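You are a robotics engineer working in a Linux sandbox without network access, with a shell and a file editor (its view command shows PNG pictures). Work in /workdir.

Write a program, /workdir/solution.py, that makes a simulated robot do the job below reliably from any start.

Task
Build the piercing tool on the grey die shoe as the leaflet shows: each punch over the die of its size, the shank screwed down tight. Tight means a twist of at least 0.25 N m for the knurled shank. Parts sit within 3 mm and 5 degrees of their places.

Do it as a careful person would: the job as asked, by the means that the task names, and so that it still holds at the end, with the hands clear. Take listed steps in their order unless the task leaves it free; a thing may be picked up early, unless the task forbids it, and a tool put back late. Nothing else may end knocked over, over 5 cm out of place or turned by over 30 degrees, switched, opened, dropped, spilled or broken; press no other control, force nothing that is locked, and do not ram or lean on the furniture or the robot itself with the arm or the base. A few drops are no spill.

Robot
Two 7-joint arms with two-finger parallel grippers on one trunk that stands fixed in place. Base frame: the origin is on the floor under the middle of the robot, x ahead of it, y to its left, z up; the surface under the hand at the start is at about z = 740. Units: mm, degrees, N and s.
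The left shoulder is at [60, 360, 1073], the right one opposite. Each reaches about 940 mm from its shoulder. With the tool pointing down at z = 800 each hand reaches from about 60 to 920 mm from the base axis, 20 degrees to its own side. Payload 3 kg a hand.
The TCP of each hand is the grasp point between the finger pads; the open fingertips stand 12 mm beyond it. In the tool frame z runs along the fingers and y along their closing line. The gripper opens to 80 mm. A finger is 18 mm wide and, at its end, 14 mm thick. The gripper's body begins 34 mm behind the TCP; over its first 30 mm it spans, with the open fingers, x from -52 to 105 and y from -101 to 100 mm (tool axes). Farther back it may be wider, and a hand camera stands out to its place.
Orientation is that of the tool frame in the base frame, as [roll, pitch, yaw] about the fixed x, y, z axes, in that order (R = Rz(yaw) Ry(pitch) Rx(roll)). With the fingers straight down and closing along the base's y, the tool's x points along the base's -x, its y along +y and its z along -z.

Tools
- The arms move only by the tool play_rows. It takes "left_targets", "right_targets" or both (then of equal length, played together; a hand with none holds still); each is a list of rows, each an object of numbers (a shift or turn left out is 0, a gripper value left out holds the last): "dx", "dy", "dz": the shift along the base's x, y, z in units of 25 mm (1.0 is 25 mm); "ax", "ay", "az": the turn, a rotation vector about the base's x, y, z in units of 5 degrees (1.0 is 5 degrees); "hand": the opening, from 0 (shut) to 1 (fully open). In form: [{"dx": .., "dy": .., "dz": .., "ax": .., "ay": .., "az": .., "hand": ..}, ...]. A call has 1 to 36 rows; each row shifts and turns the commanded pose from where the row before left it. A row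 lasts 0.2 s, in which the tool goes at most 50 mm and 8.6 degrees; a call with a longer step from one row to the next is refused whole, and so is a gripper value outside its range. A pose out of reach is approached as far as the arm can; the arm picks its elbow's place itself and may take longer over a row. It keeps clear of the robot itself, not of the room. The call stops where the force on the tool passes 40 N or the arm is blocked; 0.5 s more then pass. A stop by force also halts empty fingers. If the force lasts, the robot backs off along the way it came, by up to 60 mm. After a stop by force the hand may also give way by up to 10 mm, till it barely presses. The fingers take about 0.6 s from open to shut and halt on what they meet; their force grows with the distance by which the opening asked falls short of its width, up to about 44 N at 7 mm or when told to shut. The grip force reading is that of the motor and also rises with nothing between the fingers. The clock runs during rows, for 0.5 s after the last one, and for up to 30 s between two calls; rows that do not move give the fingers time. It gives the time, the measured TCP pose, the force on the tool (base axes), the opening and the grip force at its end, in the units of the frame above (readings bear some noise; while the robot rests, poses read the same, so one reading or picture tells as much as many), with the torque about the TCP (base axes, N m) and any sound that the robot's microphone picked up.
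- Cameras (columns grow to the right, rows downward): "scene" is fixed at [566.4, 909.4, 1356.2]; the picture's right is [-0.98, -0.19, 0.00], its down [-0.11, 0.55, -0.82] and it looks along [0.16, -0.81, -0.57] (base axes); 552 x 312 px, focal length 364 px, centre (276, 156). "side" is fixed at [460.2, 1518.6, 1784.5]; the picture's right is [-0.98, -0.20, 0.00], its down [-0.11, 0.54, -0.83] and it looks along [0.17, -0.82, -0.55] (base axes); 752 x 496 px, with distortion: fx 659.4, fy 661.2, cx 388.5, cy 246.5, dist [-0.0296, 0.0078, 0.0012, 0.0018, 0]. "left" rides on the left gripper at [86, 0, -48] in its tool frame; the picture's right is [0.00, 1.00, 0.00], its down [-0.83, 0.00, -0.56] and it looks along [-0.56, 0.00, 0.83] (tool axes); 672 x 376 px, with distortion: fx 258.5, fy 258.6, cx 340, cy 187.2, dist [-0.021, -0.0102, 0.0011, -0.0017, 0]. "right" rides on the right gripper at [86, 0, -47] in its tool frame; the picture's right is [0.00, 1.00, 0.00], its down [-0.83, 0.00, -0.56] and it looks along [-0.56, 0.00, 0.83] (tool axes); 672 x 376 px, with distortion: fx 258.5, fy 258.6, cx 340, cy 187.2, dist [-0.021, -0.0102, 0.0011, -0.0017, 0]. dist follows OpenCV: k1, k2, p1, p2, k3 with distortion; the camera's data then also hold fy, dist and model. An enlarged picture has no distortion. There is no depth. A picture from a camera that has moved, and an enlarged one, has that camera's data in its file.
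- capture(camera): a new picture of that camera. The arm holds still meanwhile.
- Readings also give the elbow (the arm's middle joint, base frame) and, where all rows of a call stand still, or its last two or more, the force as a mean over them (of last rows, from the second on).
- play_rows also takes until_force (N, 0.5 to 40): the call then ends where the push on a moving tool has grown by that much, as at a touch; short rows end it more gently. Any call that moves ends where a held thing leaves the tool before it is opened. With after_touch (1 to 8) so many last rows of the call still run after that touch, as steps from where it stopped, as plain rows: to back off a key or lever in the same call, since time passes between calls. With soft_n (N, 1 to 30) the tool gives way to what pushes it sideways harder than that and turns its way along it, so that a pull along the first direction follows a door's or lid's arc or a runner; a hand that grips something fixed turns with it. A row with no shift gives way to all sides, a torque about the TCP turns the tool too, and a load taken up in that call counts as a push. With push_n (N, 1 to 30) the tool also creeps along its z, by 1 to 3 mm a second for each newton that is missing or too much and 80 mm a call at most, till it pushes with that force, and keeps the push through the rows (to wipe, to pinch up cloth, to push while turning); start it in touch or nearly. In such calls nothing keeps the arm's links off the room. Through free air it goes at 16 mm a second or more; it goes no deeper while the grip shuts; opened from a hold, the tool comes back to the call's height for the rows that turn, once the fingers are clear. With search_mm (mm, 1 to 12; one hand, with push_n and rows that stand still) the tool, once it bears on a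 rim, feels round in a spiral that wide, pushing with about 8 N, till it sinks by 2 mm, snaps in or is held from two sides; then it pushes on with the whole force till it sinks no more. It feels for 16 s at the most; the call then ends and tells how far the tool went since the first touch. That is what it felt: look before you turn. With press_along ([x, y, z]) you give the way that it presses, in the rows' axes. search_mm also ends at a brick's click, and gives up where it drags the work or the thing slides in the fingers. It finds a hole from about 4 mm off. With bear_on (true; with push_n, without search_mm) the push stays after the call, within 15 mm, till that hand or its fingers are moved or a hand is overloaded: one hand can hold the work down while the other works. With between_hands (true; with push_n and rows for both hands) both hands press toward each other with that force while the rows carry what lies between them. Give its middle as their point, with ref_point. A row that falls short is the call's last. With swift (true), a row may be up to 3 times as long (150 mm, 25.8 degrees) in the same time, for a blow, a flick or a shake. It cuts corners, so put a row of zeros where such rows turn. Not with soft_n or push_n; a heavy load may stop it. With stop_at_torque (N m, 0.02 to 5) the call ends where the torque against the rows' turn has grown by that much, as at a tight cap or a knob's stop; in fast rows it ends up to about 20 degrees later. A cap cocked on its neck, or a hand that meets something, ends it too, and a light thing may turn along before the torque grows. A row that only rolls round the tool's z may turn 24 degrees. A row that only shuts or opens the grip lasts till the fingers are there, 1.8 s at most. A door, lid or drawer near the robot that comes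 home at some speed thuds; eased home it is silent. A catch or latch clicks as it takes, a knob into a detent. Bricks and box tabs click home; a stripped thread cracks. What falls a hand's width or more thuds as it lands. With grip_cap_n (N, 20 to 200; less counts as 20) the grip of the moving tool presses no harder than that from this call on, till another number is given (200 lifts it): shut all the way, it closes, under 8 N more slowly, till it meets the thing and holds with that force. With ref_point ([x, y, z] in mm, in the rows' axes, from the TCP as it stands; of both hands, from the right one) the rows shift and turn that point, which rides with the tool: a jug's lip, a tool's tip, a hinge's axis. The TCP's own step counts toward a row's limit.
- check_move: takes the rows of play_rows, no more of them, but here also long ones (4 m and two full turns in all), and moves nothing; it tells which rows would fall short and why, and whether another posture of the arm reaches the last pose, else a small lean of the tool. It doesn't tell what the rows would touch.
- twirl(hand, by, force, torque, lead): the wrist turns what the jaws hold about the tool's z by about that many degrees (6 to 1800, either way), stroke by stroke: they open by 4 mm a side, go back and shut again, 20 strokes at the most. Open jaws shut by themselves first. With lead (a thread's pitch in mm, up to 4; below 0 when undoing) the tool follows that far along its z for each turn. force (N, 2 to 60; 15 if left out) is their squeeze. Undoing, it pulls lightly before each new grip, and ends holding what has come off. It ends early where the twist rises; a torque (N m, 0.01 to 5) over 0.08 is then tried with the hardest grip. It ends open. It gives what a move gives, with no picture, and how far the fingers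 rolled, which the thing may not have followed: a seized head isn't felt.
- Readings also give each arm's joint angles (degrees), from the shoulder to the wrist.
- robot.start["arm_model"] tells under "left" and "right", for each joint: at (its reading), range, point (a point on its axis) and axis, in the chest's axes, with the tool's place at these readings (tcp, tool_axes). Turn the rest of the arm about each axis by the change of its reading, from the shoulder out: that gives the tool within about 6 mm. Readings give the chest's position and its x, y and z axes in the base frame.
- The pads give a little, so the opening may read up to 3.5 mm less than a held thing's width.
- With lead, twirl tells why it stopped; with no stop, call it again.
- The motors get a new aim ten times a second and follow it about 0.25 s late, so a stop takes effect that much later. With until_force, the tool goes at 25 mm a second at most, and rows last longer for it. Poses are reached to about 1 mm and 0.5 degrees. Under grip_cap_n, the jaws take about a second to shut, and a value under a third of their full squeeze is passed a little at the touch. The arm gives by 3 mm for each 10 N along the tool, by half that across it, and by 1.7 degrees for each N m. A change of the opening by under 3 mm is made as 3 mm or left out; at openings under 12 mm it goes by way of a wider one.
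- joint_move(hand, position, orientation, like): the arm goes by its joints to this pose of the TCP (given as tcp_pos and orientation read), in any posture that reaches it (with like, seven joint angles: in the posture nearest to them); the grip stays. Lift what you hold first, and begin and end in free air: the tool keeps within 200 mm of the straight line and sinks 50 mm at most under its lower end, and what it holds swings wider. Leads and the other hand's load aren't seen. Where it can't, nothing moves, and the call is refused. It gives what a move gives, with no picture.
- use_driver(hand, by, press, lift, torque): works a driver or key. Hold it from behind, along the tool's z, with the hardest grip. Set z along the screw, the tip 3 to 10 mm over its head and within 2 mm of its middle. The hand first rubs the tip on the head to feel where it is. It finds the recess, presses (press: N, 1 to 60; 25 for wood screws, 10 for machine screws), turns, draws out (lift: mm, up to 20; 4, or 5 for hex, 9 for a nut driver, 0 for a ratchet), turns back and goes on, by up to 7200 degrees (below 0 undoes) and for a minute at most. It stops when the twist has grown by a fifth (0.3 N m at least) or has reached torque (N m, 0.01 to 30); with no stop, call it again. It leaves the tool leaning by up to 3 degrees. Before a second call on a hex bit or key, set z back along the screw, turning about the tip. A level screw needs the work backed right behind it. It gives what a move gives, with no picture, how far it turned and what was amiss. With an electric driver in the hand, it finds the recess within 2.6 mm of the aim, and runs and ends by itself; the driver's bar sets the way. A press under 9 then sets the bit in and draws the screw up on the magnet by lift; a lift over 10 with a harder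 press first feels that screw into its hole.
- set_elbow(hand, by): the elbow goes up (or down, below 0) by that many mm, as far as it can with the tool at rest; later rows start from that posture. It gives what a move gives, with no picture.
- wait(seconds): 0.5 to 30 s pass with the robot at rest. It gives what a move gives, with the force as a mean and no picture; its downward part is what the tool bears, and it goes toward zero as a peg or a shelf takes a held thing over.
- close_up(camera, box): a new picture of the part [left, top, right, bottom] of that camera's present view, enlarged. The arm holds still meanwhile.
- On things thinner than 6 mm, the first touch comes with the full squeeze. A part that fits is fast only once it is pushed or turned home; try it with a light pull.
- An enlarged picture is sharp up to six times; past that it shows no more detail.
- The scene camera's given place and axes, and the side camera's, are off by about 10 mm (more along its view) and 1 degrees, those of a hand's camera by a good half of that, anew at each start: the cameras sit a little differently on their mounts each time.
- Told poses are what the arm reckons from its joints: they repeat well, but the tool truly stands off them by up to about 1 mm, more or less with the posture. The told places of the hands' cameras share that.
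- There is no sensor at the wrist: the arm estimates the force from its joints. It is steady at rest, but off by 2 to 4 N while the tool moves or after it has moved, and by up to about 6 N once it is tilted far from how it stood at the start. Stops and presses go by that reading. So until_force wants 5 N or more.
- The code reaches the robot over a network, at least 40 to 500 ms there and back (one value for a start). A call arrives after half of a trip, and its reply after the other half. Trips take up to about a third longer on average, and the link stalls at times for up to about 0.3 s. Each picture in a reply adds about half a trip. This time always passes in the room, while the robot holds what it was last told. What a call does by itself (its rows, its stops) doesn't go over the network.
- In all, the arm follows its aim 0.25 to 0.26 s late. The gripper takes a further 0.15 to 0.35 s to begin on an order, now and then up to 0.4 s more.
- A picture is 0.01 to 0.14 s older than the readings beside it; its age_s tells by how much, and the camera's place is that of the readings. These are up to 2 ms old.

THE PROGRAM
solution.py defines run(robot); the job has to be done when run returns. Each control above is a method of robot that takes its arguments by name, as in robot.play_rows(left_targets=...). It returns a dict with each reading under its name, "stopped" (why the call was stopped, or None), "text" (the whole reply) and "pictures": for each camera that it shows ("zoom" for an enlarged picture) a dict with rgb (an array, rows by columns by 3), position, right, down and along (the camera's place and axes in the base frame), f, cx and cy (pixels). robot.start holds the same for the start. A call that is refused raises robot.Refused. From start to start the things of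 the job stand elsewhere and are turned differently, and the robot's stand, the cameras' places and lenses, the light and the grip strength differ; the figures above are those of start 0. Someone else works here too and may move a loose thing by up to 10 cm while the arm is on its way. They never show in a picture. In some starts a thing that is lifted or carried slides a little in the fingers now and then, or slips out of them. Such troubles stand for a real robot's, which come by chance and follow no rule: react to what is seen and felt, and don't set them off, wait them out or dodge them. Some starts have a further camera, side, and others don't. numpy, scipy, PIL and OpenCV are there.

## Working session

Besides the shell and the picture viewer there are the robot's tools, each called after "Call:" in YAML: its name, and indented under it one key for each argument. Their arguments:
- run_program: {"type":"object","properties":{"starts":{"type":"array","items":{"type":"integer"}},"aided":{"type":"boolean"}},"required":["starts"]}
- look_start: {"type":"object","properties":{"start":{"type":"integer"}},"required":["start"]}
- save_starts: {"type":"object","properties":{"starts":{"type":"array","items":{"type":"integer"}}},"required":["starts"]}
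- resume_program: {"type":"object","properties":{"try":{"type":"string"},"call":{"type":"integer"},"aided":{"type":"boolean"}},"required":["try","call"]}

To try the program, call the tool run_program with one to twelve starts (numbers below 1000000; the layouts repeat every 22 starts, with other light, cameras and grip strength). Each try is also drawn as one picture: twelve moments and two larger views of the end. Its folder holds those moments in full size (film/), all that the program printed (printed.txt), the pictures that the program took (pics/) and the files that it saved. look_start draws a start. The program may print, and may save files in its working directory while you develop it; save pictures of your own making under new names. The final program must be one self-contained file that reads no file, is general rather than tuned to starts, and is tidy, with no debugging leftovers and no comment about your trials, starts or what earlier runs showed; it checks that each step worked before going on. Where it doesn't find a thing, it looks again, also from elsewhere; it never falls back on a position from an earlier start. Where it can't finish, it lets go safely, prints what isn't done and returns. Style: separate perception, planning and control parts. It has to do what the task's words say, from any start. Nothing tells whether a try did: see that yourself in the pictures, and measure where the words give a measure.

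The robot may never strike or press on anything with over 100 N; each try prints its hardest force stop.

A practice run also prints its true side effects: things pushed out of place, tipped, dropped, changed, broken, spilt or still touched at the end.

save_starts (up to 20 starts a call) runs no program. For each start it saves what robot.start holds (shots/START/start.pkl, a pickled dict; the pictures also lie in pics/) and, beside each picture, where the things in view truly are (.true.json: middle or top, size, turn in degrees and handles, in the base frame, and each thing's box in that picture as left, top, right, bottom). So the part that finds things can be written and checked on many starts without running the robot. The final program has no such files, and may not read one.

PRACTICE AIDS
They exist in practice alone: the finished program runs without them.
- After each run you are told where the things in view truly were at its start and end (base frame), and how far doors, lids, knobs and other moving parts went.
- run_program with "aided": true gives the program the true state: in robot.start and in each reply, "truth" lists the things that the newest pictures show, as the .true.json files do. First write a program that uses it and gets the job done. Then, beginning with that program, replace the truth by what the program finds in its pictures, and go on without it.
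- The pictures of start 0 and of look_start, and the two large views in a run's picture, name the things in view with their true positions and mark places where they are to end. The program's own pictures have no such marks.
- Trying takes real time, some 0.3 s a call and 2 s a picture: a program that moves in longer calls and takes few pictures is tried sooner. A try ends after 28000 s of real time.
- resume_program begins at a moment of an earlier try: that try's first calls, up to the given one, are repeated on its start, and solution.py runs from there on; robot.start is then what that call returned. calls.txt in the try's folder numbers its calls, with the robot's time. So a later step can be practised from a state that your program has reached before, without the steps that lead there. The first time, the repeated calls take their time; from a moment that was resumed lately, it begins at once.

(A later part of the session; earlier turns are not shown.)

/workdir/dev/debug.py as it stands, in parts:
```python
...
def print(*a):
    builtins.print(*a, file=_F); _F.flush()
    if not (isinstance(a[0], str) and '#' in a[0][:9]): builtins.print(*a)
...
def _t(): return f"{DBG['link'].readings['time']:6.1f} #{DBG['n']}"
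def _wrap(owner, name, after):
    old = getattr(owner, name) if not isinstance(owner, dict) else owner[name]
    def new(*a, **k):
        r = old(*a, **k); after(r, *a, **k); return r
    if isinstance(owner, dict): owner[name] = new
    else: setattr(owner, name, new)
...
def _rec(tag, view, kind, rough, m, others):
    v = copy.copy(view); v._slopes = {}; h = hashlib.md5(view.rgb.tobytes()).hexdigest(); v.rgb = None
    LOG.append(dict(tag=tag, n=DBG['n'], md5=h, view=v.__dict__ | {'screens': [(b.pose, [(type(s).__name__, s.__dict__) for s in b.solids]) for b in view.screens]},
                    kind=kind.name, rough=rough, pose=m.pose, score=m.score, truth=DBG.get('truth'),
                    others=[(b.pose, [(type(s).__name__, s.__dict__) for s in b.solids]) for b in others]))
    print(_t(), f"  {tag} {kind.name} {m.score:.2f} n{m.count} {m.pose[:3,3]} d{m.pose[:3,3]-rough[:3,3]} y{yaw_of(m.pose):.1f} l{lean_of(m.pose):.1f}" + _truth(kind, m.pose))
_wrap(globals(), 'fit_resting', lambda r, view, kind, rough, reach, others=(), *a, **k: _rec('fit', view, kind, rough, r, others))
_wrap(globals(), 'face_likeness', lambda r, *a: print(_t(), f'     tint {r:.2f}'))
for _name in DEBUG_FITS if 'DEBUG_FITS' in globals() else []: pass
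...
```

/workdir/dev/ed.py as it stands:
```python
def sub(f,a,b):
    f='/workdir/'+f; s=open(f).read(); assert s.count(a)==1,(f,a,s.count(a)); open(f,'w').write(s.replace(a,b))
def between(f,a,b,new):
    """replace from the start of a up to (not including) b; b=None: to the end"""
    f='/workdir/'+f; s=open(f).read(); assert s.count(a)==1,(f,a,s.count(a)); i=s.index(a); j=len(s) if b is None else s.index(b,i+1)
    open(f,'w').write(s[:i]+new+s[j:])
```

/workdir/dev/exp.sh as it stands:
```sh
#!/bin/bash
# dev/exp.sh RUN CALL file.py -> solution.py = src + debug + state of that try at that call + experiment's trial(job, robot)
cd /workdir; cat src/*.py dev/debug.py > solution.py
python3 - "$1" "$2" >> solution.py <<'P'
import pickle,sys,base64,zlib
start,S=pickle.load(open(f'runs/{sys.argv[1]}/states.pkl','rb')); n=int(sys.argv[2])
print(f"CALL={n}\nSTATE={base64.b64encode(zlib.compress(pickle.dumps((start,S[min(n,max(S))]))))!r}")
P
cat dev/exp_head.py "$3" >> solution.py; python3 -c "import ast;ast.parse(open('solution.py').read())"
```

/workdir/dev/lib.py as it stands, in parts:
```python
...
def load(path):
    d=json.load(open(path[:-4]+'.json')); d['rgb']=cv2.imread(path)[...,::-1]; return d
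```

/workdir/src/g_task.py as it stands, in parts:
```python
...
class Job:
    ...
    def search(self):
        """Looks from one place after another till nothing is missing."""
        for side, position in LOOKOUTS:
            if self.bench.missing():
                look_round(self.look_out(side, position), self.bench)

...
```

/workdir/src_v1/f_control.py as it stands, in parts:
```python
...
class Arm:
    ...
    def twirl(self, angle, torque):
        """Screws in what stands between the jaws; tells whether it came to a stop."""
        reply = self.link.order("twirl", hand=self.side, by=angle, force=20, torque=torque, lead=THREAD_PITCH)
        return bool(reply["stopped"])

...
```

```bash
cd /workdir && grep -n "^def fit_\|^def recog" src_v1/d_finding.py && python3 - <<'P'
exec(open('/workdir/dev/ed.py').read())
s=open('dev/debug.py').read()
s=s.replace("def _wrap(owner, name, after):\n","def _wrap(owner, name, after):\n    if not (name in owner if isinstance(owner, dict) else hasattr(owner, name)): return\n")
s=s.replace("_wrap(globals(), 'face_likeness'","_wrap(globals(), 'fit_upright', lambda r, view, kind, rough, reach, others=(), *a, **k: _rec('fit', view, kind, rough, r, others))\n_wrap(globals(), 'face_likeness'")
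open('dev/debug.py','w').write(s)
P
cat > dev/check.sh <<'E'
#!/bin/bash
# imports solution.py in a scratch directory
mkdir -p /tmp/chk && cd /tmp/chk && python3 -c "
import runpy; g = runpy.run_path('/workdir/solution.py'); assert callable(g['run']); print('imports ok')"
E
chmod +x dev/check.sh; echo 'dev/check.sh' >> dev/build.sh; echo 'dev/check.sh' >> dev/exp.sh
cat src_v1/*.py dev/debug.py > solution.py; dev/check.sh; python3 -m pyflakes solution.py 2>&1 | grep -i undefined | head; rm -rf runs/028_*
```

```text
62:def fit_upright(view, kind, rough, reach, others=(), lift=0.6):
74:def fit_either_way(view, kind, rough, reach, others=(), lift=0.6):
83:def recognise(view, kind, rough, reach, others=(), lift=0.6):
95:def fit_held(view, kind, held):
imports ok
```

Call:
run_program:
  starts: [10,11,13,14,15,16,17,18,19,34]
  aided: true

```text
start 10: the program ran to its end; ended at 863 s after 406 calls; force stops 0; side effects: none; picture: runs/029_start10/film.png
truly, at the start (base frame, mm): stripper plate middle [655.0, 422.0, 747.0], turned -83.0 degrees; top plate middle [631.0, 231.0, 748.0], turned -105.0 degrees; guide pillar middle [820.0, -60.0, 790.0], turned -90.0 degrees; small die button middle [747.0, -44.0, 748.0], turned -75.0 degrees; blue die spring middle [748.0, 264.0, 756.0], turned -72.0 degrees; small punch middle [820.0, -160.0, 777.0], turned -90.0 degrees; guide pillar middle [820.0, -110.0, 790.0], turned -90.0 degrees; large die button middle [639.0, -126.0, 748.0], turned -110.0 degrees; blue die spring middle [775.0, 433.0, 756.0], turned -108.0 degrees; large punch middle [820.0, -210.0, 777.0], turned -90.0 degrees; knurled shank middle [700.0, -180.0, 772.0], turned -90.0 degrees
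truly, at the end (base frame, mm): stripper plate middle [790.0, 130.0, 773.0], turned -90.0 degrees; top plate middle [790.0, 130.0, 820.0], turned -92.0 degrees; guide pillar middle [791.0, 180.0, 792.0], turned -70.0 degrees; small die button middle [790.0, 145.0, 758.0], turned -107.0 degrees; blue die spring middle [791.0, 180.0, 796.0], turned -83.0 degrees; small punch middle [791.0, 145.0, 804.0], turned -72.0 degrees; guide pillar middle [789.0, 80.0, 792.0], turned -82.0 degrees; large die button middle [790.0, 115.0, 758.0], turned -92.0 degrees; blue die spring middle [789.0, 80.0, 796.0], turned -140.0 degrees; large punch middle [790.0, 115.0, 804.0], turned -74.0 degrees; knurled shank middle [790.0, 130.0, 847.0], turned -24.0 degrees
The shank is tightened with 0.51 N m.
The piercing tool is built and its shank is tight.

start 11: the program ran to its end; ended at 800 s after 417 calls; force stops 1, the hardest at 70 N; side effects: none; picture: runs/029_start11/film.png
truly, at the start (base frame, mm): stripper plate middle [632.0, 351.0, 747.0], turned -91.0 degrees; top plate middle [750.0, 369.0, 748.0], turned -110.0 degrees; guide pillar middle [820.0, -60.0, 790.0], turned -90.0 degrees; small die button middle [707.0, 56.0, 748.0], turned -70.0 degrees; blue die spring middle [853.0, 318.0, 756.0], turned -69.0 degrees; small punch middle [820.0, -160.0, 777.0], turned -90.0 degrees; guide pillar middle [820.0, -110.0, 790.0], turned -90.0 degrees; large die button middle [598.0, -2.0, 748.0], turned -104.0 degrees; blue die spring middle [862.0, 389.0, 756.0], turned -109.0 degrees; large punch middle [820.0, -210.0, 777.0], turned -90.0 degrees; knurled shank middle [700.0, -180.0, 772.0], turned -90.0 degrees
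truly, at the end (base frame, mm): stripper plate middle [790.0, 129.0, 773.0], turned -90.0 degrees; top plate middle [790.0, 129.0, 820.0], turned -91.0 degrees; guide pillar middle [790.0, 180.0, 792.0], turned -71.0 degrees; small die button middle [790.0, 145.0, 758.0], turned -59.0 degrees; blue die spring middle [789.0, 79.0, 796.0], turned -70.0 degrees; small punch middle [790.0, 145.0, 804.0], turned -67.0 degrees; guide pillar middle [789.0, 80.0, 792.0], turned -79.0 degrees; large die button middle [790.0, 114.0, 758.0], turned -84.0 degrees; blue die spring middle [791.0, 180.0, 796.0], turned -128.0 degrees; large punch middle [790.0, 115.0, 804.0], turned -74.0 degrees; knurled shank middle [790.0, 129.0, 847.0], turned -22.0 degrees
The shank is tightened with 0.50 N m.
The piercing tool is built and its shank is tight.

start 13: the program ran to its end; ended at 860 s after 403 calls; force stops 0; side effects: none; picture: runs/029_start13/film.png
truly, at the start (base frame, mm): stripper plate middle [624.0, 299.0, 747.0], turned -110.0 degrees; top plate middle [785.0, 361.0, 748.0], turned -96.0 degrees; guide pillar middle [820.0, -60.0, 790.0], turned -90.0 degrees; small die button middle [648.0, -4.0, 748.0], turned -118.0 degrees; blue die spring middle [852.0, 230.0, 756.0], turned -72.0 degrees; small punch middle [820.0, -160.0, 777.0], turned -90.0 degrees; guide pillar middle [820.0, -110.0, 790.0], turned -90.0 degrees; large die button middle [738.0, 27.0, 748.0], turned -72.0 degrees; blue die spring middle [853.0, 412.0, 756.0], turned -59.0 degrees; large punch middle [820.0, -210.0, 777.0], turned -90.0 degrees; knurled shank middle [700.0, -180.0, 772.0], turned -90.0 degrees
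truly, at the end (base frame, mm): stripper plate middle [790.0, 130.0, 773.0], turned -90.0 degrees; top plate middle [790.0, 130.0, 820.0], turned -92.0 degrees; guide pillar middle [791.0, 180.0, 792.0], turned -71.0 degrees; small die button middle [790.0, 145.0, 758.0], turned -97.0 degrees; blue die spring middle [791.0, 180.0, 796.0], turned -82.0 degrees; small punch middle [790.0, 145.0, 804.0], turned -72.0 degrees; guide pillar middle [789.0, 80.0, 792.0], turned -79.0 degrees; large die button middle [790.0, 115.0, 758.0], turned -102.0 degrees; blue die spring middle [789.0, 80.0, 796.0], turned -69.0 degrees; large punch middle [789.0, 115.0, 804.0], turned -72.0 degrees; knurled shank middle [790.0, 130.0, 847.0], turned -23.0 degrees
The shank is tightened with 0.46 N m.
The piercing tool is built and its shank is tight.

start 14: the program ran to its end; ended at 966 s after 442 calls; force stops 0; side effects: none; picture: runs/029_start14/film.png
truly, at the start (base frame, mm): stripper plate middle [646.0, 268.0, 747.0], turned -62.0 degrees; top plate middle [753.0, 298.0, 748.0], turned -101.0 degrees; guide pillar middle [820.0, -60.0, 790.0], turned -90.0 degrees; small die button middle [613.0, 5.0, 748.0], turned -91.0 degrees; blue die spring middle [856.0, 345.0, 756.0], turned -80.0 degrees; small punch middle [820.0, -160.0, 777.0], turned -90.0 degrees; guide pillar middle [820.0, -110.0, 790.0], turned -90.0 degrees; large die button middle [745.0, -30.0, 748.0], turned -76.0 degrees; blue die spring middle [769.0, 433.0, 756.0], turned -115.0 degrees; large punch middle [820.0, -210.0, 777.0], turned -90.0 degrees; knurled shank middle [700.0, -180.0, 772.0], turned -90.0 degrees
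truly, at the end (base frame, mm): stripper plate middle [790.0, 130.0, 773.0], turned -90.0 degrees; top plate middle [790.0, 130.0, 820.0], turned -92.0 degrees; guide pillar middle [791.0, 180.0, 792.0], turned -71.0 degrees; small die button middle [790.0, 145.0, 758.0], turned -81.0 degrees; blue die spring middle [791.0, 180.0, 796.0], turned -100.0 degrees; small punch middle [791.0, 145.0, 804.0], turned -73.0 degrees; guide pillar middle [789.0, 80.0, 792.0], turned -79.0 degrees; large die button middle [790.0, 115.0, 758.0], turned 22.0 degrees; blue die spring middle [789.0, 80.0, 796.0], turned -145.0 degrees; large punch middle [789.0, 115.0, 804.0], turned -76.0 degrees; knurled shank middle [790.0, 130.0, 847.0], turned -29.0 degrees
Trying again to fit the large die button: the left arm was stopped: stopped in row 5 (left hand): the held thing left the tool; the commanded pose is now the measured one.
Trying again to tighten the shank: the shank took only 0.23 N m.
The shank is tightened with 0.37 N m.
The piercing tool is built and its shank is tight.

start 15: the program ran to its end; ended at 808 s after 413 calls; force stops 0; side effects: none; picture: runs/029_start15/film.png
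truly, at the start (base frame, mm): stripper plate middle [634.0, 329.0, 747.0], turned -121.0 degrees; top plate middle [779.0, 377.0, 748.0], turned -68.0 degrees; guide pillar middle [820.0, -60.0, 790.0], turned -90.0 degrees; small die button middle [695.0, 64.0, 748.0], turned -107.0 degrees; blue die spring middle [789.0, 266.0, 756.0], turned -119.0 degrees; small punch middle [820.0, -160.0, 777.0], turned -90.0 degrees; guide pillar middle [820.0, -110.0, 790.0], turned -90.0 degrees; large die button middle [611.0, 32.0, 748.0], turned -65.0 degrees; blue die spring middle [862.0, 372.0, 756.0], turned -103.0 degrees; large punch middle [820.0, -210.0, 777.0], turned -90.0 degrees; knurled shank middle [700.0, -180.0, 772.0], turned -90.0 degrees
truly, at the end (base frame, mm): stripper plate middle [790.0, 129.0, 773.0], turned -91.0 degrees; top plate middle [790.0, 130.0, 820.0], turned -92.0 degrees; guide pillar middle [791.0, 180.0, 792.0], turned -64.0 degrees; small die button middle [790.0, 145.0, 758.0], turned -95.0 degrees; blue die spring middle [789.0, 80.0, 796.0], turned -70.0 degrees; small punch middle [790.0, 145.0, 804.0], turned -72.0 degrees; guide pillar middle [789.0, 80.0, 792.0], turned -79.0 degrees; large die button middle [790.0, 115.0, 758.0], turned -53.0 degrees; blue die spring middle [791.0, 180.0, 796.0], turned -124.0 degrees; large punch middle [790.0, 115.0, 804.0], turned -73.0 degrees; knurled shank middle [790.0, 130.0, 847.0], turned -24.0 degrees; leaflet middle [1001.0, 259.0, 873.0], turned -89.0 degrees
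Trying again to fit the guide pillar: the left arm was stopped: stopped in row 5 (left hand): the held thing left the tool; the commanded pose is now the measured one.
Trying again to fit the stripper plate: the stripper plate is not where it was.
The shank is tightened with 0.45 N m.
The piercing tool is built and its shank is tight.

start 16: the program ran to its end; ended at 798 s after 446 calls; force stops 0; side effects: none; picture: runs/029_start16/film.png
truly, at the start (base frame, mm): stripper plate middle [629.0, 318.0, 747.0], turned -65.0 degrees; top plate middle [754.0, 402.0, 748.0], turned -103.0 degrees; guide pillar middle [820.0, -60.0, 790.0], turned -90.0 degrees; small die button middle [780.0, -45.0, 748.0], turned -112.0 degrees; blue die spring middle [821.0, 280.0, 756.0], turned -104.0 degrees; small punch middle [820.0, -160.0, 777.0], turned -90.0 degrees; guide pillar middle [820.0, -110.0, 790.0], turned -90.0 degrees; large die button middle [723.0, -17.0, 748.0], turned -120.0 degrees; blue die spring middle [833.0, 439.0, 756.0], turned -99.0 degrees; large punch middle [820.0, -210.0, 777.0], turned -90.0 degrees; knurled shank middle [700.0, -180.0, 772.0], turned -90.0 degrees
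truly, at the end (base frame, mm): stripper plate middle [790.0, 129.0, 773.0], turned -90.0 degrees; top plate middle [790.0, 130.0, 820.0], turned -92.0 degrees; guide pillar middle [791.0, 180.0, 792.0], turned -72.0 degrees; small die button middle [790.0, 145.0, 758.0], turned -132.0 degrees; blue die spring middle [791.0, 180.0, 796.0], turned -145.0 degrees; small punch middle [791.0, 145.0, 804.0], turned -73.0 degrees; guide pillar middle [789.0, 80.0, 792.0], turned -81.0 degrees; large die button middle [790.0, 115.0, 758.0], turned -109.0 degrees; blue die spring middle [789.0, 79.0, 796.0], turned -128.0 degrees; large punch middle [789.0, 115.0, 804.0], turned -73.0 degrees; knurled shank middle [790.0, 130.0, 847.0], turned -16.0 degrees
Trying again to fit the die spring: the left arm was stopped: stopped in row 5 (left hand): the held thing left the tool; the commanded pose is now the measured one.
The shank is tightened with 0.39 N m.
The piercing tool is built and its shank is tight.

start 17: the program ran to its end; ended at 689 s after 379 calls; force stops 0; side effects: none; picture: runs/029_start17/film.png
truly, at the start (base frame, mm): stripper plate middle [644.0, 282.0, 747.0], turned -86.0 degrees; top plate middle [725.0, 292.0, 748.0], turned -91.0 degrees; guide pillar middle [820.0, -60.0, 790.0], turned -90.0 degrees; small die button middle [703.0, 36.0, 748.0], turned -62.0 degrees; blue die spring middle [789.0, 327.0, 756.0], turned -71.0 degrees; small punch middle [820.0, -160.0, 777.0], turned -90.0 degrees; guide pillar middle [820.0, -110.0, 790.0], turned -90.0 degrees; large die button middle [749.0, 25.0, 748.0], turned -56.0 degrees; blue die spring middle [815.0, 450.0, 756.0], turned -117.0 degrees; large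 punch middle [820.0, -210.0, 777.0], turned -90.0 degrees; knurled shank middle [700.0, -180.0, 772.0], turned -90.0 degrees
truly, at the end (base frame, mm): stripper plate middle [790.0, 130.0, 773.0], turned -90.0 degrees; top plate middle [725.0, 292.0, 748.0], turned -91.0 degrees; guide pillar middle [790.0, 180.0, 792.0], turned -69.0 degrees; blue die spring middle [790.0, 81.0, 796.0], turned -91.0 degrees; small punch middle [820.0, -160.0, 777.0], turned -90.0 degrees; guide pillar middle [790.0, 80.0, 792.0], turned -80.0 degrees; large die button middle [790.0, 115.0, 758.0], turned 37.0 degrees; blue die spring middle [816.0, 303.0, 755.0], turned 142.0 degrees; large punch middle [820.0, -210.0, 777.0], turned -90.0 degrees; knurled shank middle [700.0, -180.0, 772.0], turned -90.0 degrees
Trying again to fit the small die button: the small die button stands 14.1 mm too high.
Trying again to fit the small die button: the small die button stands 8.9 mm too high.
Trying again to fit the stripper plate: the left arm was stopped: stopped in row 5 (left hand): the held thing left the tool; the commanded pose is now the measured one.
Trying again to fit the die spring: the left arm was stopped: stopped in row 11 (left hand): the held thing left the tool; the commanded pose is now the measured one.
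Trying again to fit the die spring: the die spring is nowhere to be seen.
Trying again to fit the die spring: the die spring is nowhere to be seen.
Trying again to fit the die spring: the die spring is nowhere to be seen.
Stopped: the die spring is nowhere to be seen. Not done: fit the die spring, fit the top plate, fit the large punch, fit the small punch, fit the shank, tighten the shank.

start 18: the program ran to its end; ended at 872 s after 377 calls; force stops 0; side effects: none; picture: runs/029_start18/film.png
truly, at the start (base frame, mm): stripper plate middle [617.0, 267.0, 747.0], turned -80.0 degrees; top plate middle [729.0, 308.0, 748.0], turned -57.0 degrees; guide pillar middle [820.0, -60.0, 790.0], turned -90.0 degrees; small die button middle [604.0, 87.0, 748.0], turned -128.0 degrees; blue die spring middle [842.0, 348.0, 756.0], turned -120.0 degrees; small punch middle [820.0, -160.0, 777.0], turned -90.0 degrees; guide pillar middle [820.0, -110.0, 790.0], turned -90.0 degrees; large die button middle [578.0, -63.0, 748.0], turned -86.0 degrees; blue die spring middle [863.0, 418.0, 756.0], turned -110.0 degrees; large punch middle [820.0, -210.0, 777.0], turned -90.0 degrees; knurled shank middle [700.0, -180.0, 772.0], turned -90.0 degrees
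truly, at the end (base frame, mm): stripper plate middle [790.0, 130.0, 773.0], turned -91.0 degrees; top plate middle [790.0, 130.0, 820.0], turned -92.0 degrees; guide pillar middle [791.0, 180.0, 792.0], turned -73.0 degrees; small die button middle [790.0, 145.0, 758.0], turned -117.0 degrees; blue die spring middle [789.0, 80.0, 796.0], turned -161.0 degrees; small punch middle [790.0, 145.0, 804.0], turned -72.0 degrees; guide pillar middle [789.0, 80.0, 792.0], turned -80.0 degrees; large die button middle [790.0, 115.0, 758.0], turned -66.0 degrees; blue die spring middle [791.0, 180.0, 796.0], turned -130.0 degrees; large punch middle [789.0, 115.0, 804.0], turned -73.0 degrees; knurled shank middle [790.0, 130.0, 847.0], turned -22.0 degrees
The shank is tightened with 0.42 N m.
The piercing tool is built and its shank is tight.

start 19: the program ran to its end; ended at 552 s after 310 calls; force stops 0; side effects: none; picture: runs/029_start19/film.png
truly, at the start (base frame, mm): stripper plate middle [652.0, 419.0, 747.0], turned -77.0 degrees; top plate middle [734.0, 298.0, 748.0], turned -89.0 degrees; guide pillar middle [820.0, -60.0, 790.0], turned -90.0 degrees; small die button middle [710.0, -36.0, 748.0], turned -85.0 degrees; blue die spring middle [827.0, 226.0, 756.0], turned -117.0 degrees; small punch middle [820.0, -160.0, 777.0], turned -90.0 degrees; guide pillar middle [820.0, -110.0, 790.0], turned -90.0 degrees; large die button middle [640.0, -83.0, 748.0], turned -84.0 degrees; blue die spring middle [814.0, 301.0, 756.0], turned -76.0 degrees; large punch middle [820.0, -210.0, 777.0], turned -90.0 degrees; knurled shank middle [700.0, -180.0, 772.0], turned -90.0 degrees
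truly, at the end (base frame, mm): stripper plate middle [790.0, 129.0, 773.0], turned -90.0 degrees; top plate middle [734.0, 298.0, 748.0], turned -89.0 degrees; guide pillar middle [790.0, 180.0, 792.0], turned -69.0 degrees; blue die spring middle [790.0, 80.0, 796.0], turned -7.0 degrees; small punch middle [820.0, -160.0, 777.0], turned -90.0 degrees; guide pillar middle [790.0, 80.0, 792.0], turned -80.0 degrees; large die button middle [790.0, 115.0, 758.0], turned -64.0 degrees; blue die spring middle [889.0, 299.0, 755.0], turned -90.0 degrees; large punch middle [820.0, -210.0, 777.0], turned -90.0 degrees; knurled shank middle [700.0, -180.0, 772.0], turned -90.0 degrees
Trying again to fit the die spring: the left arm was stopped: stopped in row 5 (left hand): the held thing left the tool; the commanded pose is now the measured one.
Trying again to fit the die spring: the die spring is not where it was.
Trying again to fit the die spring: the die spring is not where it was.
Trying again to fit the die spring: the die spring is not where it was.
Trying again to fit the die spring: the die spring is not where it was.
Trying again to fit the die spring: the die spring is not where it was.
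Stopped: the die spring is not where it was. Not done: fit the die spring, fit the top plate, fit the large punch, fit the small punch, fit the shank, tighten the shank.

start 34: the program ran to its end; ended at 763 s after 405 calls; force stops 0; side effects: none; picture: runs/029_start34/film.png
truly, at the start (base frame, mm): stripper plate middle [648.0, 278.0, 747.0], turned -79.0 degrees; top plate middle [754.0, 203.0, 748.0], turned -77.0 degrees; guide pillar middle [820.0, -160.0, 790.0], turned -90.0 degrees; small die button middle [635.0, -11.0, 748.0], turned -123.0 degrees; blue die spring middle [843.0, 183.0, 756.0], turned -64.0 degrees; small punch middle [820.0, -260.0, 777.0], turned -90.0 degrees; guide pillar middle [820.0, -210.0, 790.0], turned -90.0 degrees; large die button middle [644.0, -57.0, 748.0], turned -110.0 degrees; blue die spring middle [921.0, 219.0, 756.0], turned -70.0 degrees; large punch middle [820.0, -310.0, 777.0], turned -90.0 degrees; knurled shank middle [700.0, -280.0, 772.0], turned -90.0 degrees
truly, at the end (base frame, mm): stripper plate middle [790.0, 30.0, 773.0], turned -90.0 degrees; top plate middle [790.0, 30.0, 820.0], turned -92.0 degrees; guide pillar middle [789.0, -20.0, 792.0], turned -79.0 degrees; small die button middle [790.0, 45.0, 758.0], turned -113.0 degrees; blue die spring middle [789.0, -20.0, 796.0], turned -94.0 degrees; small punch middle [791.0, 45.0, 804.0], turned -59.0 degrees; guide pillar middle [791.0, 80.0, 792.0], turned -72.0 degrees; large die button middle [790.0, 15.0, 758.0], turned -100.0 degrees; blue die spring middle [791.0, 80.0, 796.0], turned -81.0 degrees; large punch middle [789.0, 15.0, 804.0], turned -53.0 degrees; knurled shank middle [790.0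, 30.0, 847.0], turned -82.0 degrees
The shank is tightened with 0.45 N m.
The piercing tool is built and its shank is tight.
```

```bash
cd /workdir/runs && grep -n -B14 -A10 "! \[" 029_start11/log.txt | grep -v "tint" | cut -c1-220 | grep -B14 -A10 -i "force on\|70" | head -60
```

```text
357- 587.3 #365   travel l [790.6 128.4 883.2] h-131 t15.9 r-0.3 F[-1.2  0.5 -3.2] w24.8 [ 12  50  12  73 -30  56 -95]
358- 587.3 #366   held shank 0.45 n187 [790.88 128.68 839.45] d[0.48 0.43 0.22] y89.7 l0.4 err[ 0.73 -0.39  0.45] tilt0
359- 587.3 #367   guide top plate 0.75 n171 [790.18 129.9  812.74] d[0.09 1.23 0.44] y-90.2 l0.0 err[ 0.18 -0.11  0.74] tilt0
360- 591.6 #371   settle l [789.6 129.9 874.8] h-131 t15.2 r-0.1 F[-1.2  0.5 -2.9] w24.8 off [-0.5   0.28  0.34]
361- 593.6 #372   push 6 l [789.9 129.5 871. ] h-130 t15.7 r-0.3 F[-0.3  0.5  3.6] w24.8
362- 597.4 #373   screw l [789.6 129.4 870.8] h150 t15.9 r-0.5 F[-0.9  0.1  3.9] w24.8
363- 599.4 #374   push 1 l [789.8 129.4 870.8] h150 t15.8 r-0.4 F[-2.1 -0.5 -0.6] w24.8
364- 604.3 #378   fit shank 0.54 n280 [790.63 128.96 827.87] d[0.53 0.3  0.57] y-90.0 l0.1 err[ 0.59 -1.    0.87] tilt0
365- 609.6 #379   travel l [789.3 127.7 902.1] h-63 t-0.3 r-0.0 F[0.3 0.3 0.2] w38.9 [ 10  51  11  66  -9  63 -41]
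366- 609.6 #380   fit shank 0.53 n272 [789.47 129.81 827.29] d[-0.62  1.15 -0.02] y-90.0 l0.2 err[-0.48 -0.26  0.29] tilt0
367- 613.8 #384   settle l [789.7 129.7 901.3] h-63 t-0.1 r-0.0 F[ 0.4 -0.6 -1.2] w38.9 off [ 0.15  0.02 -0.01]
368- 619.6 #389   settle l [788.9 129.5 870.9] h-62 t0.0 r-0.0 F[-0.9 -0.5  0. ] w38.9 off [-0.65 -0.18 -0.41]
369- 681.9 #390   twirl False 900.0 l [789.2 129.7 868.2] h-63 t-0.8 r-0.5 F[-0.8  0.5 -0.4] w38.5
370- 747.4 #391   twirl False 900.0 l [789.6 129.  866.9] h-62 t-1.4 r-1.2 F[ 0.  -0.3  0.1] w38.9
371: 747.4 #392   ! ['stopped: the force on the tool passed its limit at 70 N (the readings are from after the stop); the commanded pose is now the measured one']
372- 756.9 #392   twirl True 160.0 l [791.4 129.1 869.5] h138 t1.1 r0.8 F[ 0.6 -2.  -0.8] w38.9
373- 761.9 #396   settle l [791.7 128.  899.4] h138 t1.1 r0.8 F[-1.  -0.2 -1.9] w0.0 off [0.06 0.51 0.05]
374- 765.1 #397   push 10 l [791.9 127.7 886.2] h138 t0.8 r0.4 F[ 0.2 -1.2  9.8] w0.0
375- 767.1 #398   push 1 l [791.5 127.7 886.3] h138 t0.6 r0.6 F[ 1.1 -1.2  1.6] w0.0
376- 767.1 #398   proud 0.9
377- 772.3 #399   travel l [789.6 129.4 894.7] h-80 t-0.3 r0.1 F[-0.6 -0.2 -0.8] w61.8 [ 10  52  12  66 -10  63 -58]
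378- 772.3 #400   fit shank 0.51 n272 [789.11 128.58 821.6 ] d[-0.99 -0.08  0.29] y-90.0 l0.3 err[ 0.15 -0.53  0.6 ] tilt0
379- 776.4 #404   settle l [788.9 128.4 895.3] h-80 t0.2 r0.0 F[ 0.4 -0.1 -1.7] w61.8 off [-0.37  0.42 -0.01]
380- 780.1 #406   settle l [789.3 128.2 847.3] h-80 t-0.2 r-0.0 F[-0.9 -1.  -0.2] w61.8 off [ 0.03  0.22 -0.01]
381- 782.5 #407   grip l [789.3 128.2 847.3] h-80 t-0.2 r-0.0 F[-0.8 -1.2 -0.3] w47.4 32.9 M [0.02 0.08 0.11]
```

```bash
cd /workdir/runs && awk '/PLAN small die/{p=1} /PLAN guide/{p=0} p' 029_start17/log.txt | cut -c1-200 | head -60
```

```text
 230.8 #120 PLAN small die button left cost 9 twist 0 tilt 0 at [704.17  35.54 759.83]
 234.6 #121   travel l [704.4  35.6 777.7] h-27 t-0.1 r-0.2 F[ 1.5 -2.8  1. ] w32.0 [21 53  7 82 -7 45  4]
 234.6 #122   fit small die button 0.69 n126 [703.07  36.7  740.6 ] d[-1.11  1.16  0.77] y-0.0 l0.1 err[0.08 0.7  0.6 ] tilt0
 236.2 #123   settle l [703.3  36.1 777.9] h-27 t-0.1 r-0.2 F[ 1.9 -3.3  1.2] w32.0 off [-0.57 -0.16  0.07]
 238.0 #124   settle l [704.3  36.3 760.3] h-27 t-0.1 r0.3 F[ 0.8 -2.3  2.4] w32.0 off [0.43 0.04 0.47]
 240.7 #125   grip l [704.3  36.3 760.5] h-27 t-0.1 r0.3 F[ 0.6 -2.5  2.5] w17.0 30.1 M [0.55 0.23 0.  ]
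 240.7 #126   fit small die button 0.73 n93 [702.69  37.05 740.67] d[-1.17  0.79  0.84] y-0.0 l0.1 err[-0.29  1.05  0.67] tilt0
 243.0 #127   took l [704.4  36.2 786.1] h-27 t-0.1 r0.3 F[ 0.9 -2.3 -1.9] w17.0 grip 29.4 held [ 0.67 -0.03 20.73]
 246.4 #128   travel l [790.7 144.9 798.1] h-17 t0.2 r0.4 F[ 0.  -2.8 -1.1] w17.0 [14 60  4 66 -4 55  2]
 246.4 #129   held small die button 0.62 n92 [789.69 145.48 777.54] d[-0.47  0.12  0.05] y10.0 l1.1 err[-0.16  0.45 -0.46] tilt0
 246.4 #130   guide die shoe 0.60 n346 [790.09 130.65 740.21] d[-0.34  0.47  0.38] y-90.0 l0.5
 252.0 #134   settle l [791.6 145.9 788.5] h-16 t-0.8 r0.3 F[ 1.7 -2.6  1.2] w17.0 off [ 0.18  0.68 -0.53]
 254.1 #135   push 6 l [791.3 145.2 785.3] h-16 t-1.0 r0.2 F[ 1.7 -2.   5.1] w17.0
 256.3 #136   push 6 l [791.3 145.2 785.2] h-16 t-1.0 r0.2 F[ 0.7 -1.9  6.8] w17.0
 258.4 #137   push 12 l [791.1 145.1 785. ] h-16 t-1.2 r0.2 F[ 0.2 -2.2 11.2] w17.0
 260.6 #138   push 18 l [789.4 145.8 779. ] h-16 t-1.0 r0.3 F[-3.3 -1.8 16.8] w17.0
 262.8 #139   push 1 l [789.4 145.8 779. ] h-16 t-0.6 r0.4 F[ 1.5 -2.3 -0.6] w17.0
 268.8 #143   settle l [791.4 144.6 792.2] h-16 t-0.6 r0.4 F[ 1.3 -2.2  2.1] w0.0 off [-0.01 -0.21  0.36]
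 272.1 #144   push 10 l [791.9 144.4 791.9] h-16 t-1.0 r0.4 F[ 1.2 -2.8  9.7] w0.0
 275.5 #145   push 20 l [791.8 144.3 791.8] h-16 t-1.5 r0.4 F[ 2.3 -2.2 19.7] w0.0
 278.8 #146   push 30 l [791.8 144.3 791.7] h-16 t-1.7 r0.4 F[-0.3 -1.9 29.4] w0.0
 278.8 #147   ! ['the left tool went since the first touch: [-2.8, -0.2, 0.3]']
 295.8 #147   FEEL l [789.2 144.2 792.1] h-19 t-0.8 r0.6 F[ 4.7 -2.9  8.7] w0.0 None
 298.0 #148   push 10 l [788.3 144.4 791.9] h-17 t-1.5 r0.7 F[ 1.7 -1.7 10.2] w0.0
 300.2 #149   push 1 l [787. 145. 792.] h-17 t-1.7 r1.0 F[ 0.2 -1.6  0.9] w0.0
 300.2 #149   proud 14.1
Trying again to fit the small die button: the small die button stands 14.1 mm too high.
 303.7 #152   settle l [793.4 144.  792.2] h-17 t-1.6 r1.0 F[ 0.  -1.7  1.1] w0.0 off [ 0.19 -0.11  0.28]
 307.1 #153   push 10 l [794.2 143.8 792.1] h-17 t-2.0 r1.0 F[ 0.1 -3.1  9.6] w0.0
 310.5 #154   push 20 l [794.1 143.8 792.1] h-17 t-2.5 r1.0 F[ 0.8 -2.5 19.5] w0.0
 313.8 #155   push 30 l [794.  143.8 791.8] h-17 t-2.9 r1.1 F[ 0.  -1.7 30.3] w0.0
 313.8 #156   ! ['the left tool went since the first touch: [5.1, 4.2, -4.9]']
 330.8 #156   FEEL l [799.  148.  786.8] h-18 t-2.0 r0.5 F[1.7 0.4 8. ] w0.0 None
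 333.0 #157   push 10 l [798.9 147.8 786.8] h-18 t-2.1 r0.4 F[ 1.8 -0.4  9.6] w0.0
 335.1 #158   push 1 l [797.8 147.1 786.7] h-18 t-1.3 r0.5 F[ 1.6 -1.5 -0.4] w0.0
 335.1 #158   proud 8.9
Trying again to fit the small die button: the small die button stands 8.9 mm too high.
 338.8 #161   settle l [792.5 143.8 791.8] h-18 t-1.3 r0.5 F[ 2.  -2.7  0.3] w0.0 off [-0.06 -0.58 -0.08]
 342.2 #162   push 10 l [793.6 143.8 786.7] h-18 t-1.5 r0.5 F[ 0.3 -2.7  9.7] w0.0
 345.1 #163   push 20 l [794.  143.4 779.1] h-18 t-1.2 r0.4 F[ 2.3 -1.3 16.2] w0.0
 347.3 #164   push 30 l [794.  143.5 778.5] h-18 t-1.2 r0.4 F[-1.6 -1.7 30.8] w0.0
 349.4 #165   push 1 l [791.  144.4 779.3] h-18 t-0.1 r0.1 F[ 0.  -2.   2.2] w0.0
 349.4 #165   proud 0.6
 352.9 #168   fit small die button 0.68 n91 [790.58 145.26 749.39] d[ 0.16  0.07 -0.44] y-90.0 l0.0 err[ 0.58  0.26 -0.61] tilt0
```

```bash
cd /workdir/runs && grep -h -B3 -A2 "passed its limit" 025_start*/log.txt | cut -c1-200; echo; for s in 029_start*; do echo $s; grep -h "twirl\|wring\|proud" $s/log.txt | tail -n 6 | grep -A5 twirl | cut -c1-130; done; grep -n "^39[0-3]" 029_start11/calls.txt | cut -c1-200
```

```text
 612.3 #317   push 6 r [791.4 114.9 876.4] h-149 t28.6 r0.1 F[-1.7  0.4 -1.1] w16.4
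 617.5 #318   push 6 r [792.2 115.2 843.1] h-149 t26.8 r-0.2 F[-2.6 -1.1  5.2] w16.4
 619.7 #319   push 1 r [791.7 115.  843.9] h-149 t26.8 r-0.1 F[-0.2  0.3  0.5] w16.4
 619.7 #320   ! ['stopped in row 1 (right hand): the force on the tool passed its limit at 43 N (the readings are from after the stop); the commanded pose is now the measured one']
 625.3 #323   settle r [793.3 117.  863.8] h-149 t26.7 r-0.3 F[-2.5 -0.9 -0.6] w0.0 off [ 0.02  0.06 -0.16]
 628.5 #324   push 10 r [794.  117.3 851.9] h-149 t26.0 r-0.2 F[-1.6 -2.5 11.3] w0.0

029_start10
 750.0 #370   twirl False 900.0 l [789.8 130.1 866.3] h-63 t0.1 r-0.8 F[0.8 0.2 0.6] w38.9
 801.1 #371   twirl True 608.0 l [790.3 129.9 864.5] h-140 t-1.0 r-0.3 F[0.1 0.8 0. ] w38.5
 810.8 #376   proud -0.1
 854.8 #402   wring 0.51 l [789.8 129.1 846.7] h-106 t0.2 r-0.0 F[ 1.8  1.2 -0.8] w61.0
029_start11
 681.9 #390   twirl False 900.0 l [789.2 129.7 868.2] h-63 t-0.8 r-0.5 F[-0.8  0.5 -0.4] w38.5
 747.4 #391   twirl False 900.0 l [789.6 129.  866.9] h-62 t-1.4 r-1.2 F[ 0.  -0.3  0.1] w38.9
 756.9 #392   twirl True 160.0 l [791.4 129.1 869.5] h138 t1.1 r0.8 F[ 0.6 -2.  -0.8] w38.9
 767.1 #398   proud 0.9
 792.2 #413   wring 0.50 l [789.6 128.  847.2] h-90 t-0.1 r0.1 F[-0.7 -0.2 -0.5] w61.4
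029_start13
 760.9 #369   twirl False 900.0 l [789.9 129.8 866.9] h-63 t0.6 r0.6 F[-0.7 -0.8 -1. ] w38.6
 800.8 #370   twirl True 479.0 l [789.7 130.7 865.3] h-134 t1.1 r-0.0 F[-0.4  0.3  1.1] w38.6
 810.8 #375   proud 0.4
 851.2 #399   wring 0.46 l [790.1 130.4 846.9] h-102 t0.5 r-0.3 F[0.5 0.3 0.1] w61.8
029_start14
 841.9 #391   twirl True 485.0 l [791.  129.7 865.1] h-163 t-0.1 r-0.3 F[ 1.4 -0.1  1.6] w38.7
 853.1 #397   proud -0.0
 893.4 #419   wring 0.23 l [790.2 129.8 847. ] h-106 t0.1 r-0.0 F[ 0.2 -0.5  2.3] w61.8
 931.1 #425   twirl True 211.0 l [789.2 130.4 865.7] h-44 t0.5 r-0.0 F[2.5 1.  2.1] w38.7
 941.1 #430   proud 0.1
 957.8 #438   wring 0.37 l [789.8 130.6 846.7] h-86 t-0.1 r0.1 F[1.6 0.2 0.7] w61.8
029_start15
 712.1 #377   twirl False 900.0 l [790.2 130.1 866.8] h-63 t-0.3 r-0.5 F[1.8 0.4 0. ] w38.7
 751.5 #378   twirl True 489.0 l [789.7 129.9 865.4] h-162 t-0.5 r-0.1 F[ 0.2 -0.5  1.5] w38.4
 760.9 #383   proud 0.1
 800.2 #409   wring 0.45 l [789.3 130.  846.5] h-106 t0.2 r-0.0 F[ 1.  -0.5  2.1] w61.1
029_start16
 706.9 #411   twirl False 900.0 l [790.  130.3 865.2] h-63 t-0.4 r0.6 F[ 0.1 -1.9 -0.1] w38.8
 746.5 #412   twirl True 453.0 l [789.9 130.5 864.3] h-126 t0.4 r0.3 F[-0.8 -1.6  1.2] w38.8
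 758.2 #420   proud -0.4
 790.2 #442   wring 0.39 l [789.9 129.8 846.5] h-98 t0.3 r-0.1 F[ 0.9 -1.6  0.2] w60.9
029_start17
029_start18
 785.2 #353   twirl False 900.0 l [789.9 129.  868.9] h-63 t0.6 r-0.3 F[ 0.6  1.  -1.5] w38.6
 825.5 #354   twirl True 486.0 l [790.1 128.8 868.2] h-165 t-0.2 r0.1 F[ 1.8  2.  -0.4] w38.6
 835.9 #359   proud 0.6
 863.1 #373   wring 0.42 l [789.7 129.8 847.4] h-90 t-0.0 r0.1 F[ 0.6 -1.  -0.3] w62.4
029_start19
029_start34
 672.4 #375   twirl False 900.0 l [788.6  28.9 868.6] h-70 t-0.3 r-0.0 F[ 1.4 -0.7 -1.1] w38.8
 715.4 #376   twirl True 480.0 l [788.9  29.5 866.7] h-175 t-0.4 r0.0 F[ 0.6 -0.2  0.1] w38.4
 724.4 #381   proud -0.2
 755.1 #401   wring 0.45 l [789.3  29.4 847.3] h-94 t0.4 r-0.1 F[ 0.6 -1.5 -1.2] w61.7
390:390 681.9 s twirl
391:391 747.4 s twirl
392:392 756.9 s twirl
393:393 758.5 s play_rows
```

```bash
cd /workdir && cat > solution.py <<'E'
def run(robot):
    def show(tag, r):
        t = [x for x in robot.capture(camera='left')['truth'] if 'shank' in x['name'] or 'top plate' in x['name']]
        print(tag, r.get('stopped'), r.get('fingers rolled'), r.get('strokes'), r['left_tcp_pos'], r['left_orientation'], [(x['centre'], x['yaw'], x['tilt']) for x in t])
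    show('at390', robot.start)
    for i in range(2):
        r = robot.twirl(hand='left', by=900, force=20, torque=0.3, lead=1.5)
        show('tw', r); print(r['text'][:160].replace('\n', ' | '))
E
grep -n "^38[6-9]" runs/029_start11/calls.txt
```

```text
386:386 616.8 s play_rows
387:387 617.7 s play_rows
388:388 618.7 s play_rows
389:389 619.6 s play_rows
```

Call:
resume_program:
  try: "029_start11"
  call: 390
  aided: true

```text
start 11: the program ran to its end; ended at 789 s after 5 calls; force stops 0; side effects: none; picture: runs/030_start11/film.png
truly, at the start (base frame, mm): stripper plate middle [632.0, 351.0, 747.0], turned -91.0 degrees; top plate middle [750.0, 369.0, 748.0], turned -110.0 degrees; guide pillar middle [820.0, -60.0, 790.0], turned -90.0 degrees; small die button middle [707.0, 56.0, 748.0], turned -70.0 degrees; blue die spring middle [853.0, 318.0, 756.0], turned -69.0 degrees; small punch middle [820.0, -160.0, 777.0], turned -90.0 degrees; guide pillar middle [820.0, -110.0, 790.0], turned -90.0 degrees; large die button middle [598.0, -2.0, 748.0], turned -104.0 degrees; blue die spring middle [862.0, 389.0, 756.0], turned -109.0 degrees; large punch middle [820.0, -210.0, 777.0], turned -90.0 degrees; knurled shank middle [700.0, -180.0, 772.0], turned -90.0 degrees
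truly, at the end (base frame, mm): stripper plate middle [790.0, 129.0, 773.0], turned -90.0 degrees; top plate middle [790.0, 130.0, 820.0], turned -91.0 degrees; guide pillar middle [791.0, 180.0, 792.0], turned -74.0 degrees; small die button middle [790.0, 145.0, 758.0], turned -59.0 degrees; blue die spring middle [789.0, 79.0, 796.0], turned -68.0 degrees; small punch middle [791.0, 144.0, 804.0], turned -68.0 degrees; guide pillar middle [790.0, 80.0, 792.0], turned -78.0 degrees; large die button middle [790.0, 114.0, 758.0], turned -85.0 degrees; blue die spring middle [791.0, 180.0, 796.0], turned -130.0 degrees; large punch middle [790.0, 115.0, 804.0], turned -74.0 degrees; knurled shank middle [790.0, 130.0, 847.0], turned -18.0 degrees; leaflet middle [1055.0, 178.0, 873.0], turned -106.0 degrees
at390 None 900.0 7 [789.1, 129.9, 868.1] [-179.5, 0.8, 116.9] [([790.0, 130.0, 820.0], -91.0, 0), ([790.0, 130.0, 849.0], 104.0, 0)]
tw the twist at the wrist rose to the torque asked for 747.0 7 [789.9, 127.9, 866.2] [-179.9, 1.5, 83.2] [([790.0, 129.0, 820.0], -91.0, 0), ([790.0, 129.0, 847.0], -17.0, 0)]
time: 745.0 | left_tcp_pos: [789.9, 127.9, 866.2] | left_orientation: [-179.9, 1.5, 83.2] | left_ft_force: [-1.4, 1.2, 0.1] | left_mean force: [-1.39, 1.23, 0.03] | left_
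tw the twist at the wrist rose to the torque asked for 383.0 5 [790.0, 128.0, 866.8] [-179.9, 1.0, 59.5] [([790.0, 130.0, 820.0], -91.0, 0), ([790.0, 130.0, 847.0], -18.0, 0)]
time: 788.7 | left_tcp_pos: [790.0, 128.0, 866.8] | left_orientation: [-179.9, 1.0, 59.5] | left_ft_force: [-0.5, 1.0, -1.0] | left_mean force: [-0.66, 1.0, -1.09] | left
```

```bash
cd /workdir/runs && for s in 029_start10 029_start13 029_start14 029_start15 029_start16 029_start18 029_start34 029_start11; do echo $s; python3 - $s <<'P'
import sys,re
L=open(sys.argv[1]+'/log.txt').read().split('\n')
out=[]
for l in L:
    if '   grip ' in l: g=l
    m=re.search(r'     M \[(.*?)\] \[(.*?)\] (\S+) (\S+)',l)
    if m:
        if not out: out.append('g%s(%s)'%(g.split('M [')[1].split(']')[0].split()[2], g.split(' M ')[0].split()[-1]))
        out.append('%s'%(m.group(1).split(',')[2].strip()))
    if 'wring' in l: print('  ',' '.join(out), '=>', l.split('wring')[1][:5]); out=[]
P
done
```

```text
029_start10
   g-0.01(25.8) 0.18 0.27 0.34 0.37 0.35 0.32 0.33 0.33 0.19 0.17 0.12 0.48 0.54 =>  0.51
029_start13
   g0.11(35.9) 0.15 0.11 0.18 0.22 0.25 0.33 0.39 0.44 0.5 0.52 0.63 =>  0.46
029_start14
   g0.16(39.9) 0.36 0.45 0.49 0.37 0.47 0.51 0.47 0.57 0.58 0.49 0.51 0.29 0.3 =>  0.23
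   g-0.01(40.0) 0.13 0.19 0.66 =>  0.37
029_start15
   g0.(23.4) 0.16 0.2 0.3 0.33 0.26 0.36 0.36 0.37 0.19 0.16 0.21 0.45 0.37 =>  0.45
029_start16
   g-0.15(38.9) -0.13 -0.12 -0.13 -0.07 -0.05 0.11 0.12 0.23 0.34 =>  0.39
029_start18
   g0.19(39.3) 0.35 0.36 0.45 0.61 0.67 =>  0.42
029_start34
   g-0.04(35.5) 0.17 0.24 0.3 0.32 0.36 0.36 0.45 =>  0.45
029_start11
   g0.11(32.9) 0.26 0.35 0.39 0.53 0.58 =>  0.50
```

```bash
cd /workdir && ls shots | head -30 | tr '\n' ' '; ls shots/0 shots/0/pics; python3 - <<'P'
import json,glob
names=set()
for s in range(20):
    seen={}
    for f in glob.glob(f'shots/{s}/pics/*.true.json'):
        d=json.load(open(f))
        d=d if isinstance(d,list) else d.get('things',d)
        for t in d:
            names.add(t['name'])
            if 'leaflet' in t['name']: seen=t
    print(s,{k:v for k,v in seen.items() if k not in('box','name')})
print(names)
P
```

```text
0 1 10 11 12 13 14 15 16 17 18 19 2 3 4 5 6 7 8 9 shots/0:
pics
start.pkl

shots/0/pics:
000_left.json
000_left.png
000_left.true.json
000_right.json
000_right.png
000_right.true.json
000_scene.json
000_scene.png
000_scene.true.json
000_side.json
000_side.png
000_side.true.json
0 {}
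1 {}
2 {}
3 {}
4 {}
5 {}
6 {}
7 {}
8 {}
9 {}
10 {}
11 {}
12 {}
13 {}
14 {}
15 {}
16 {}
17 {}
18 {}
19 {}
{'small die button', 'knurled shank', 'large punch', 'guide pillar', 'top plate', 'small punch', 'large die button', 'blue die spring', 'stripper plate'}
```

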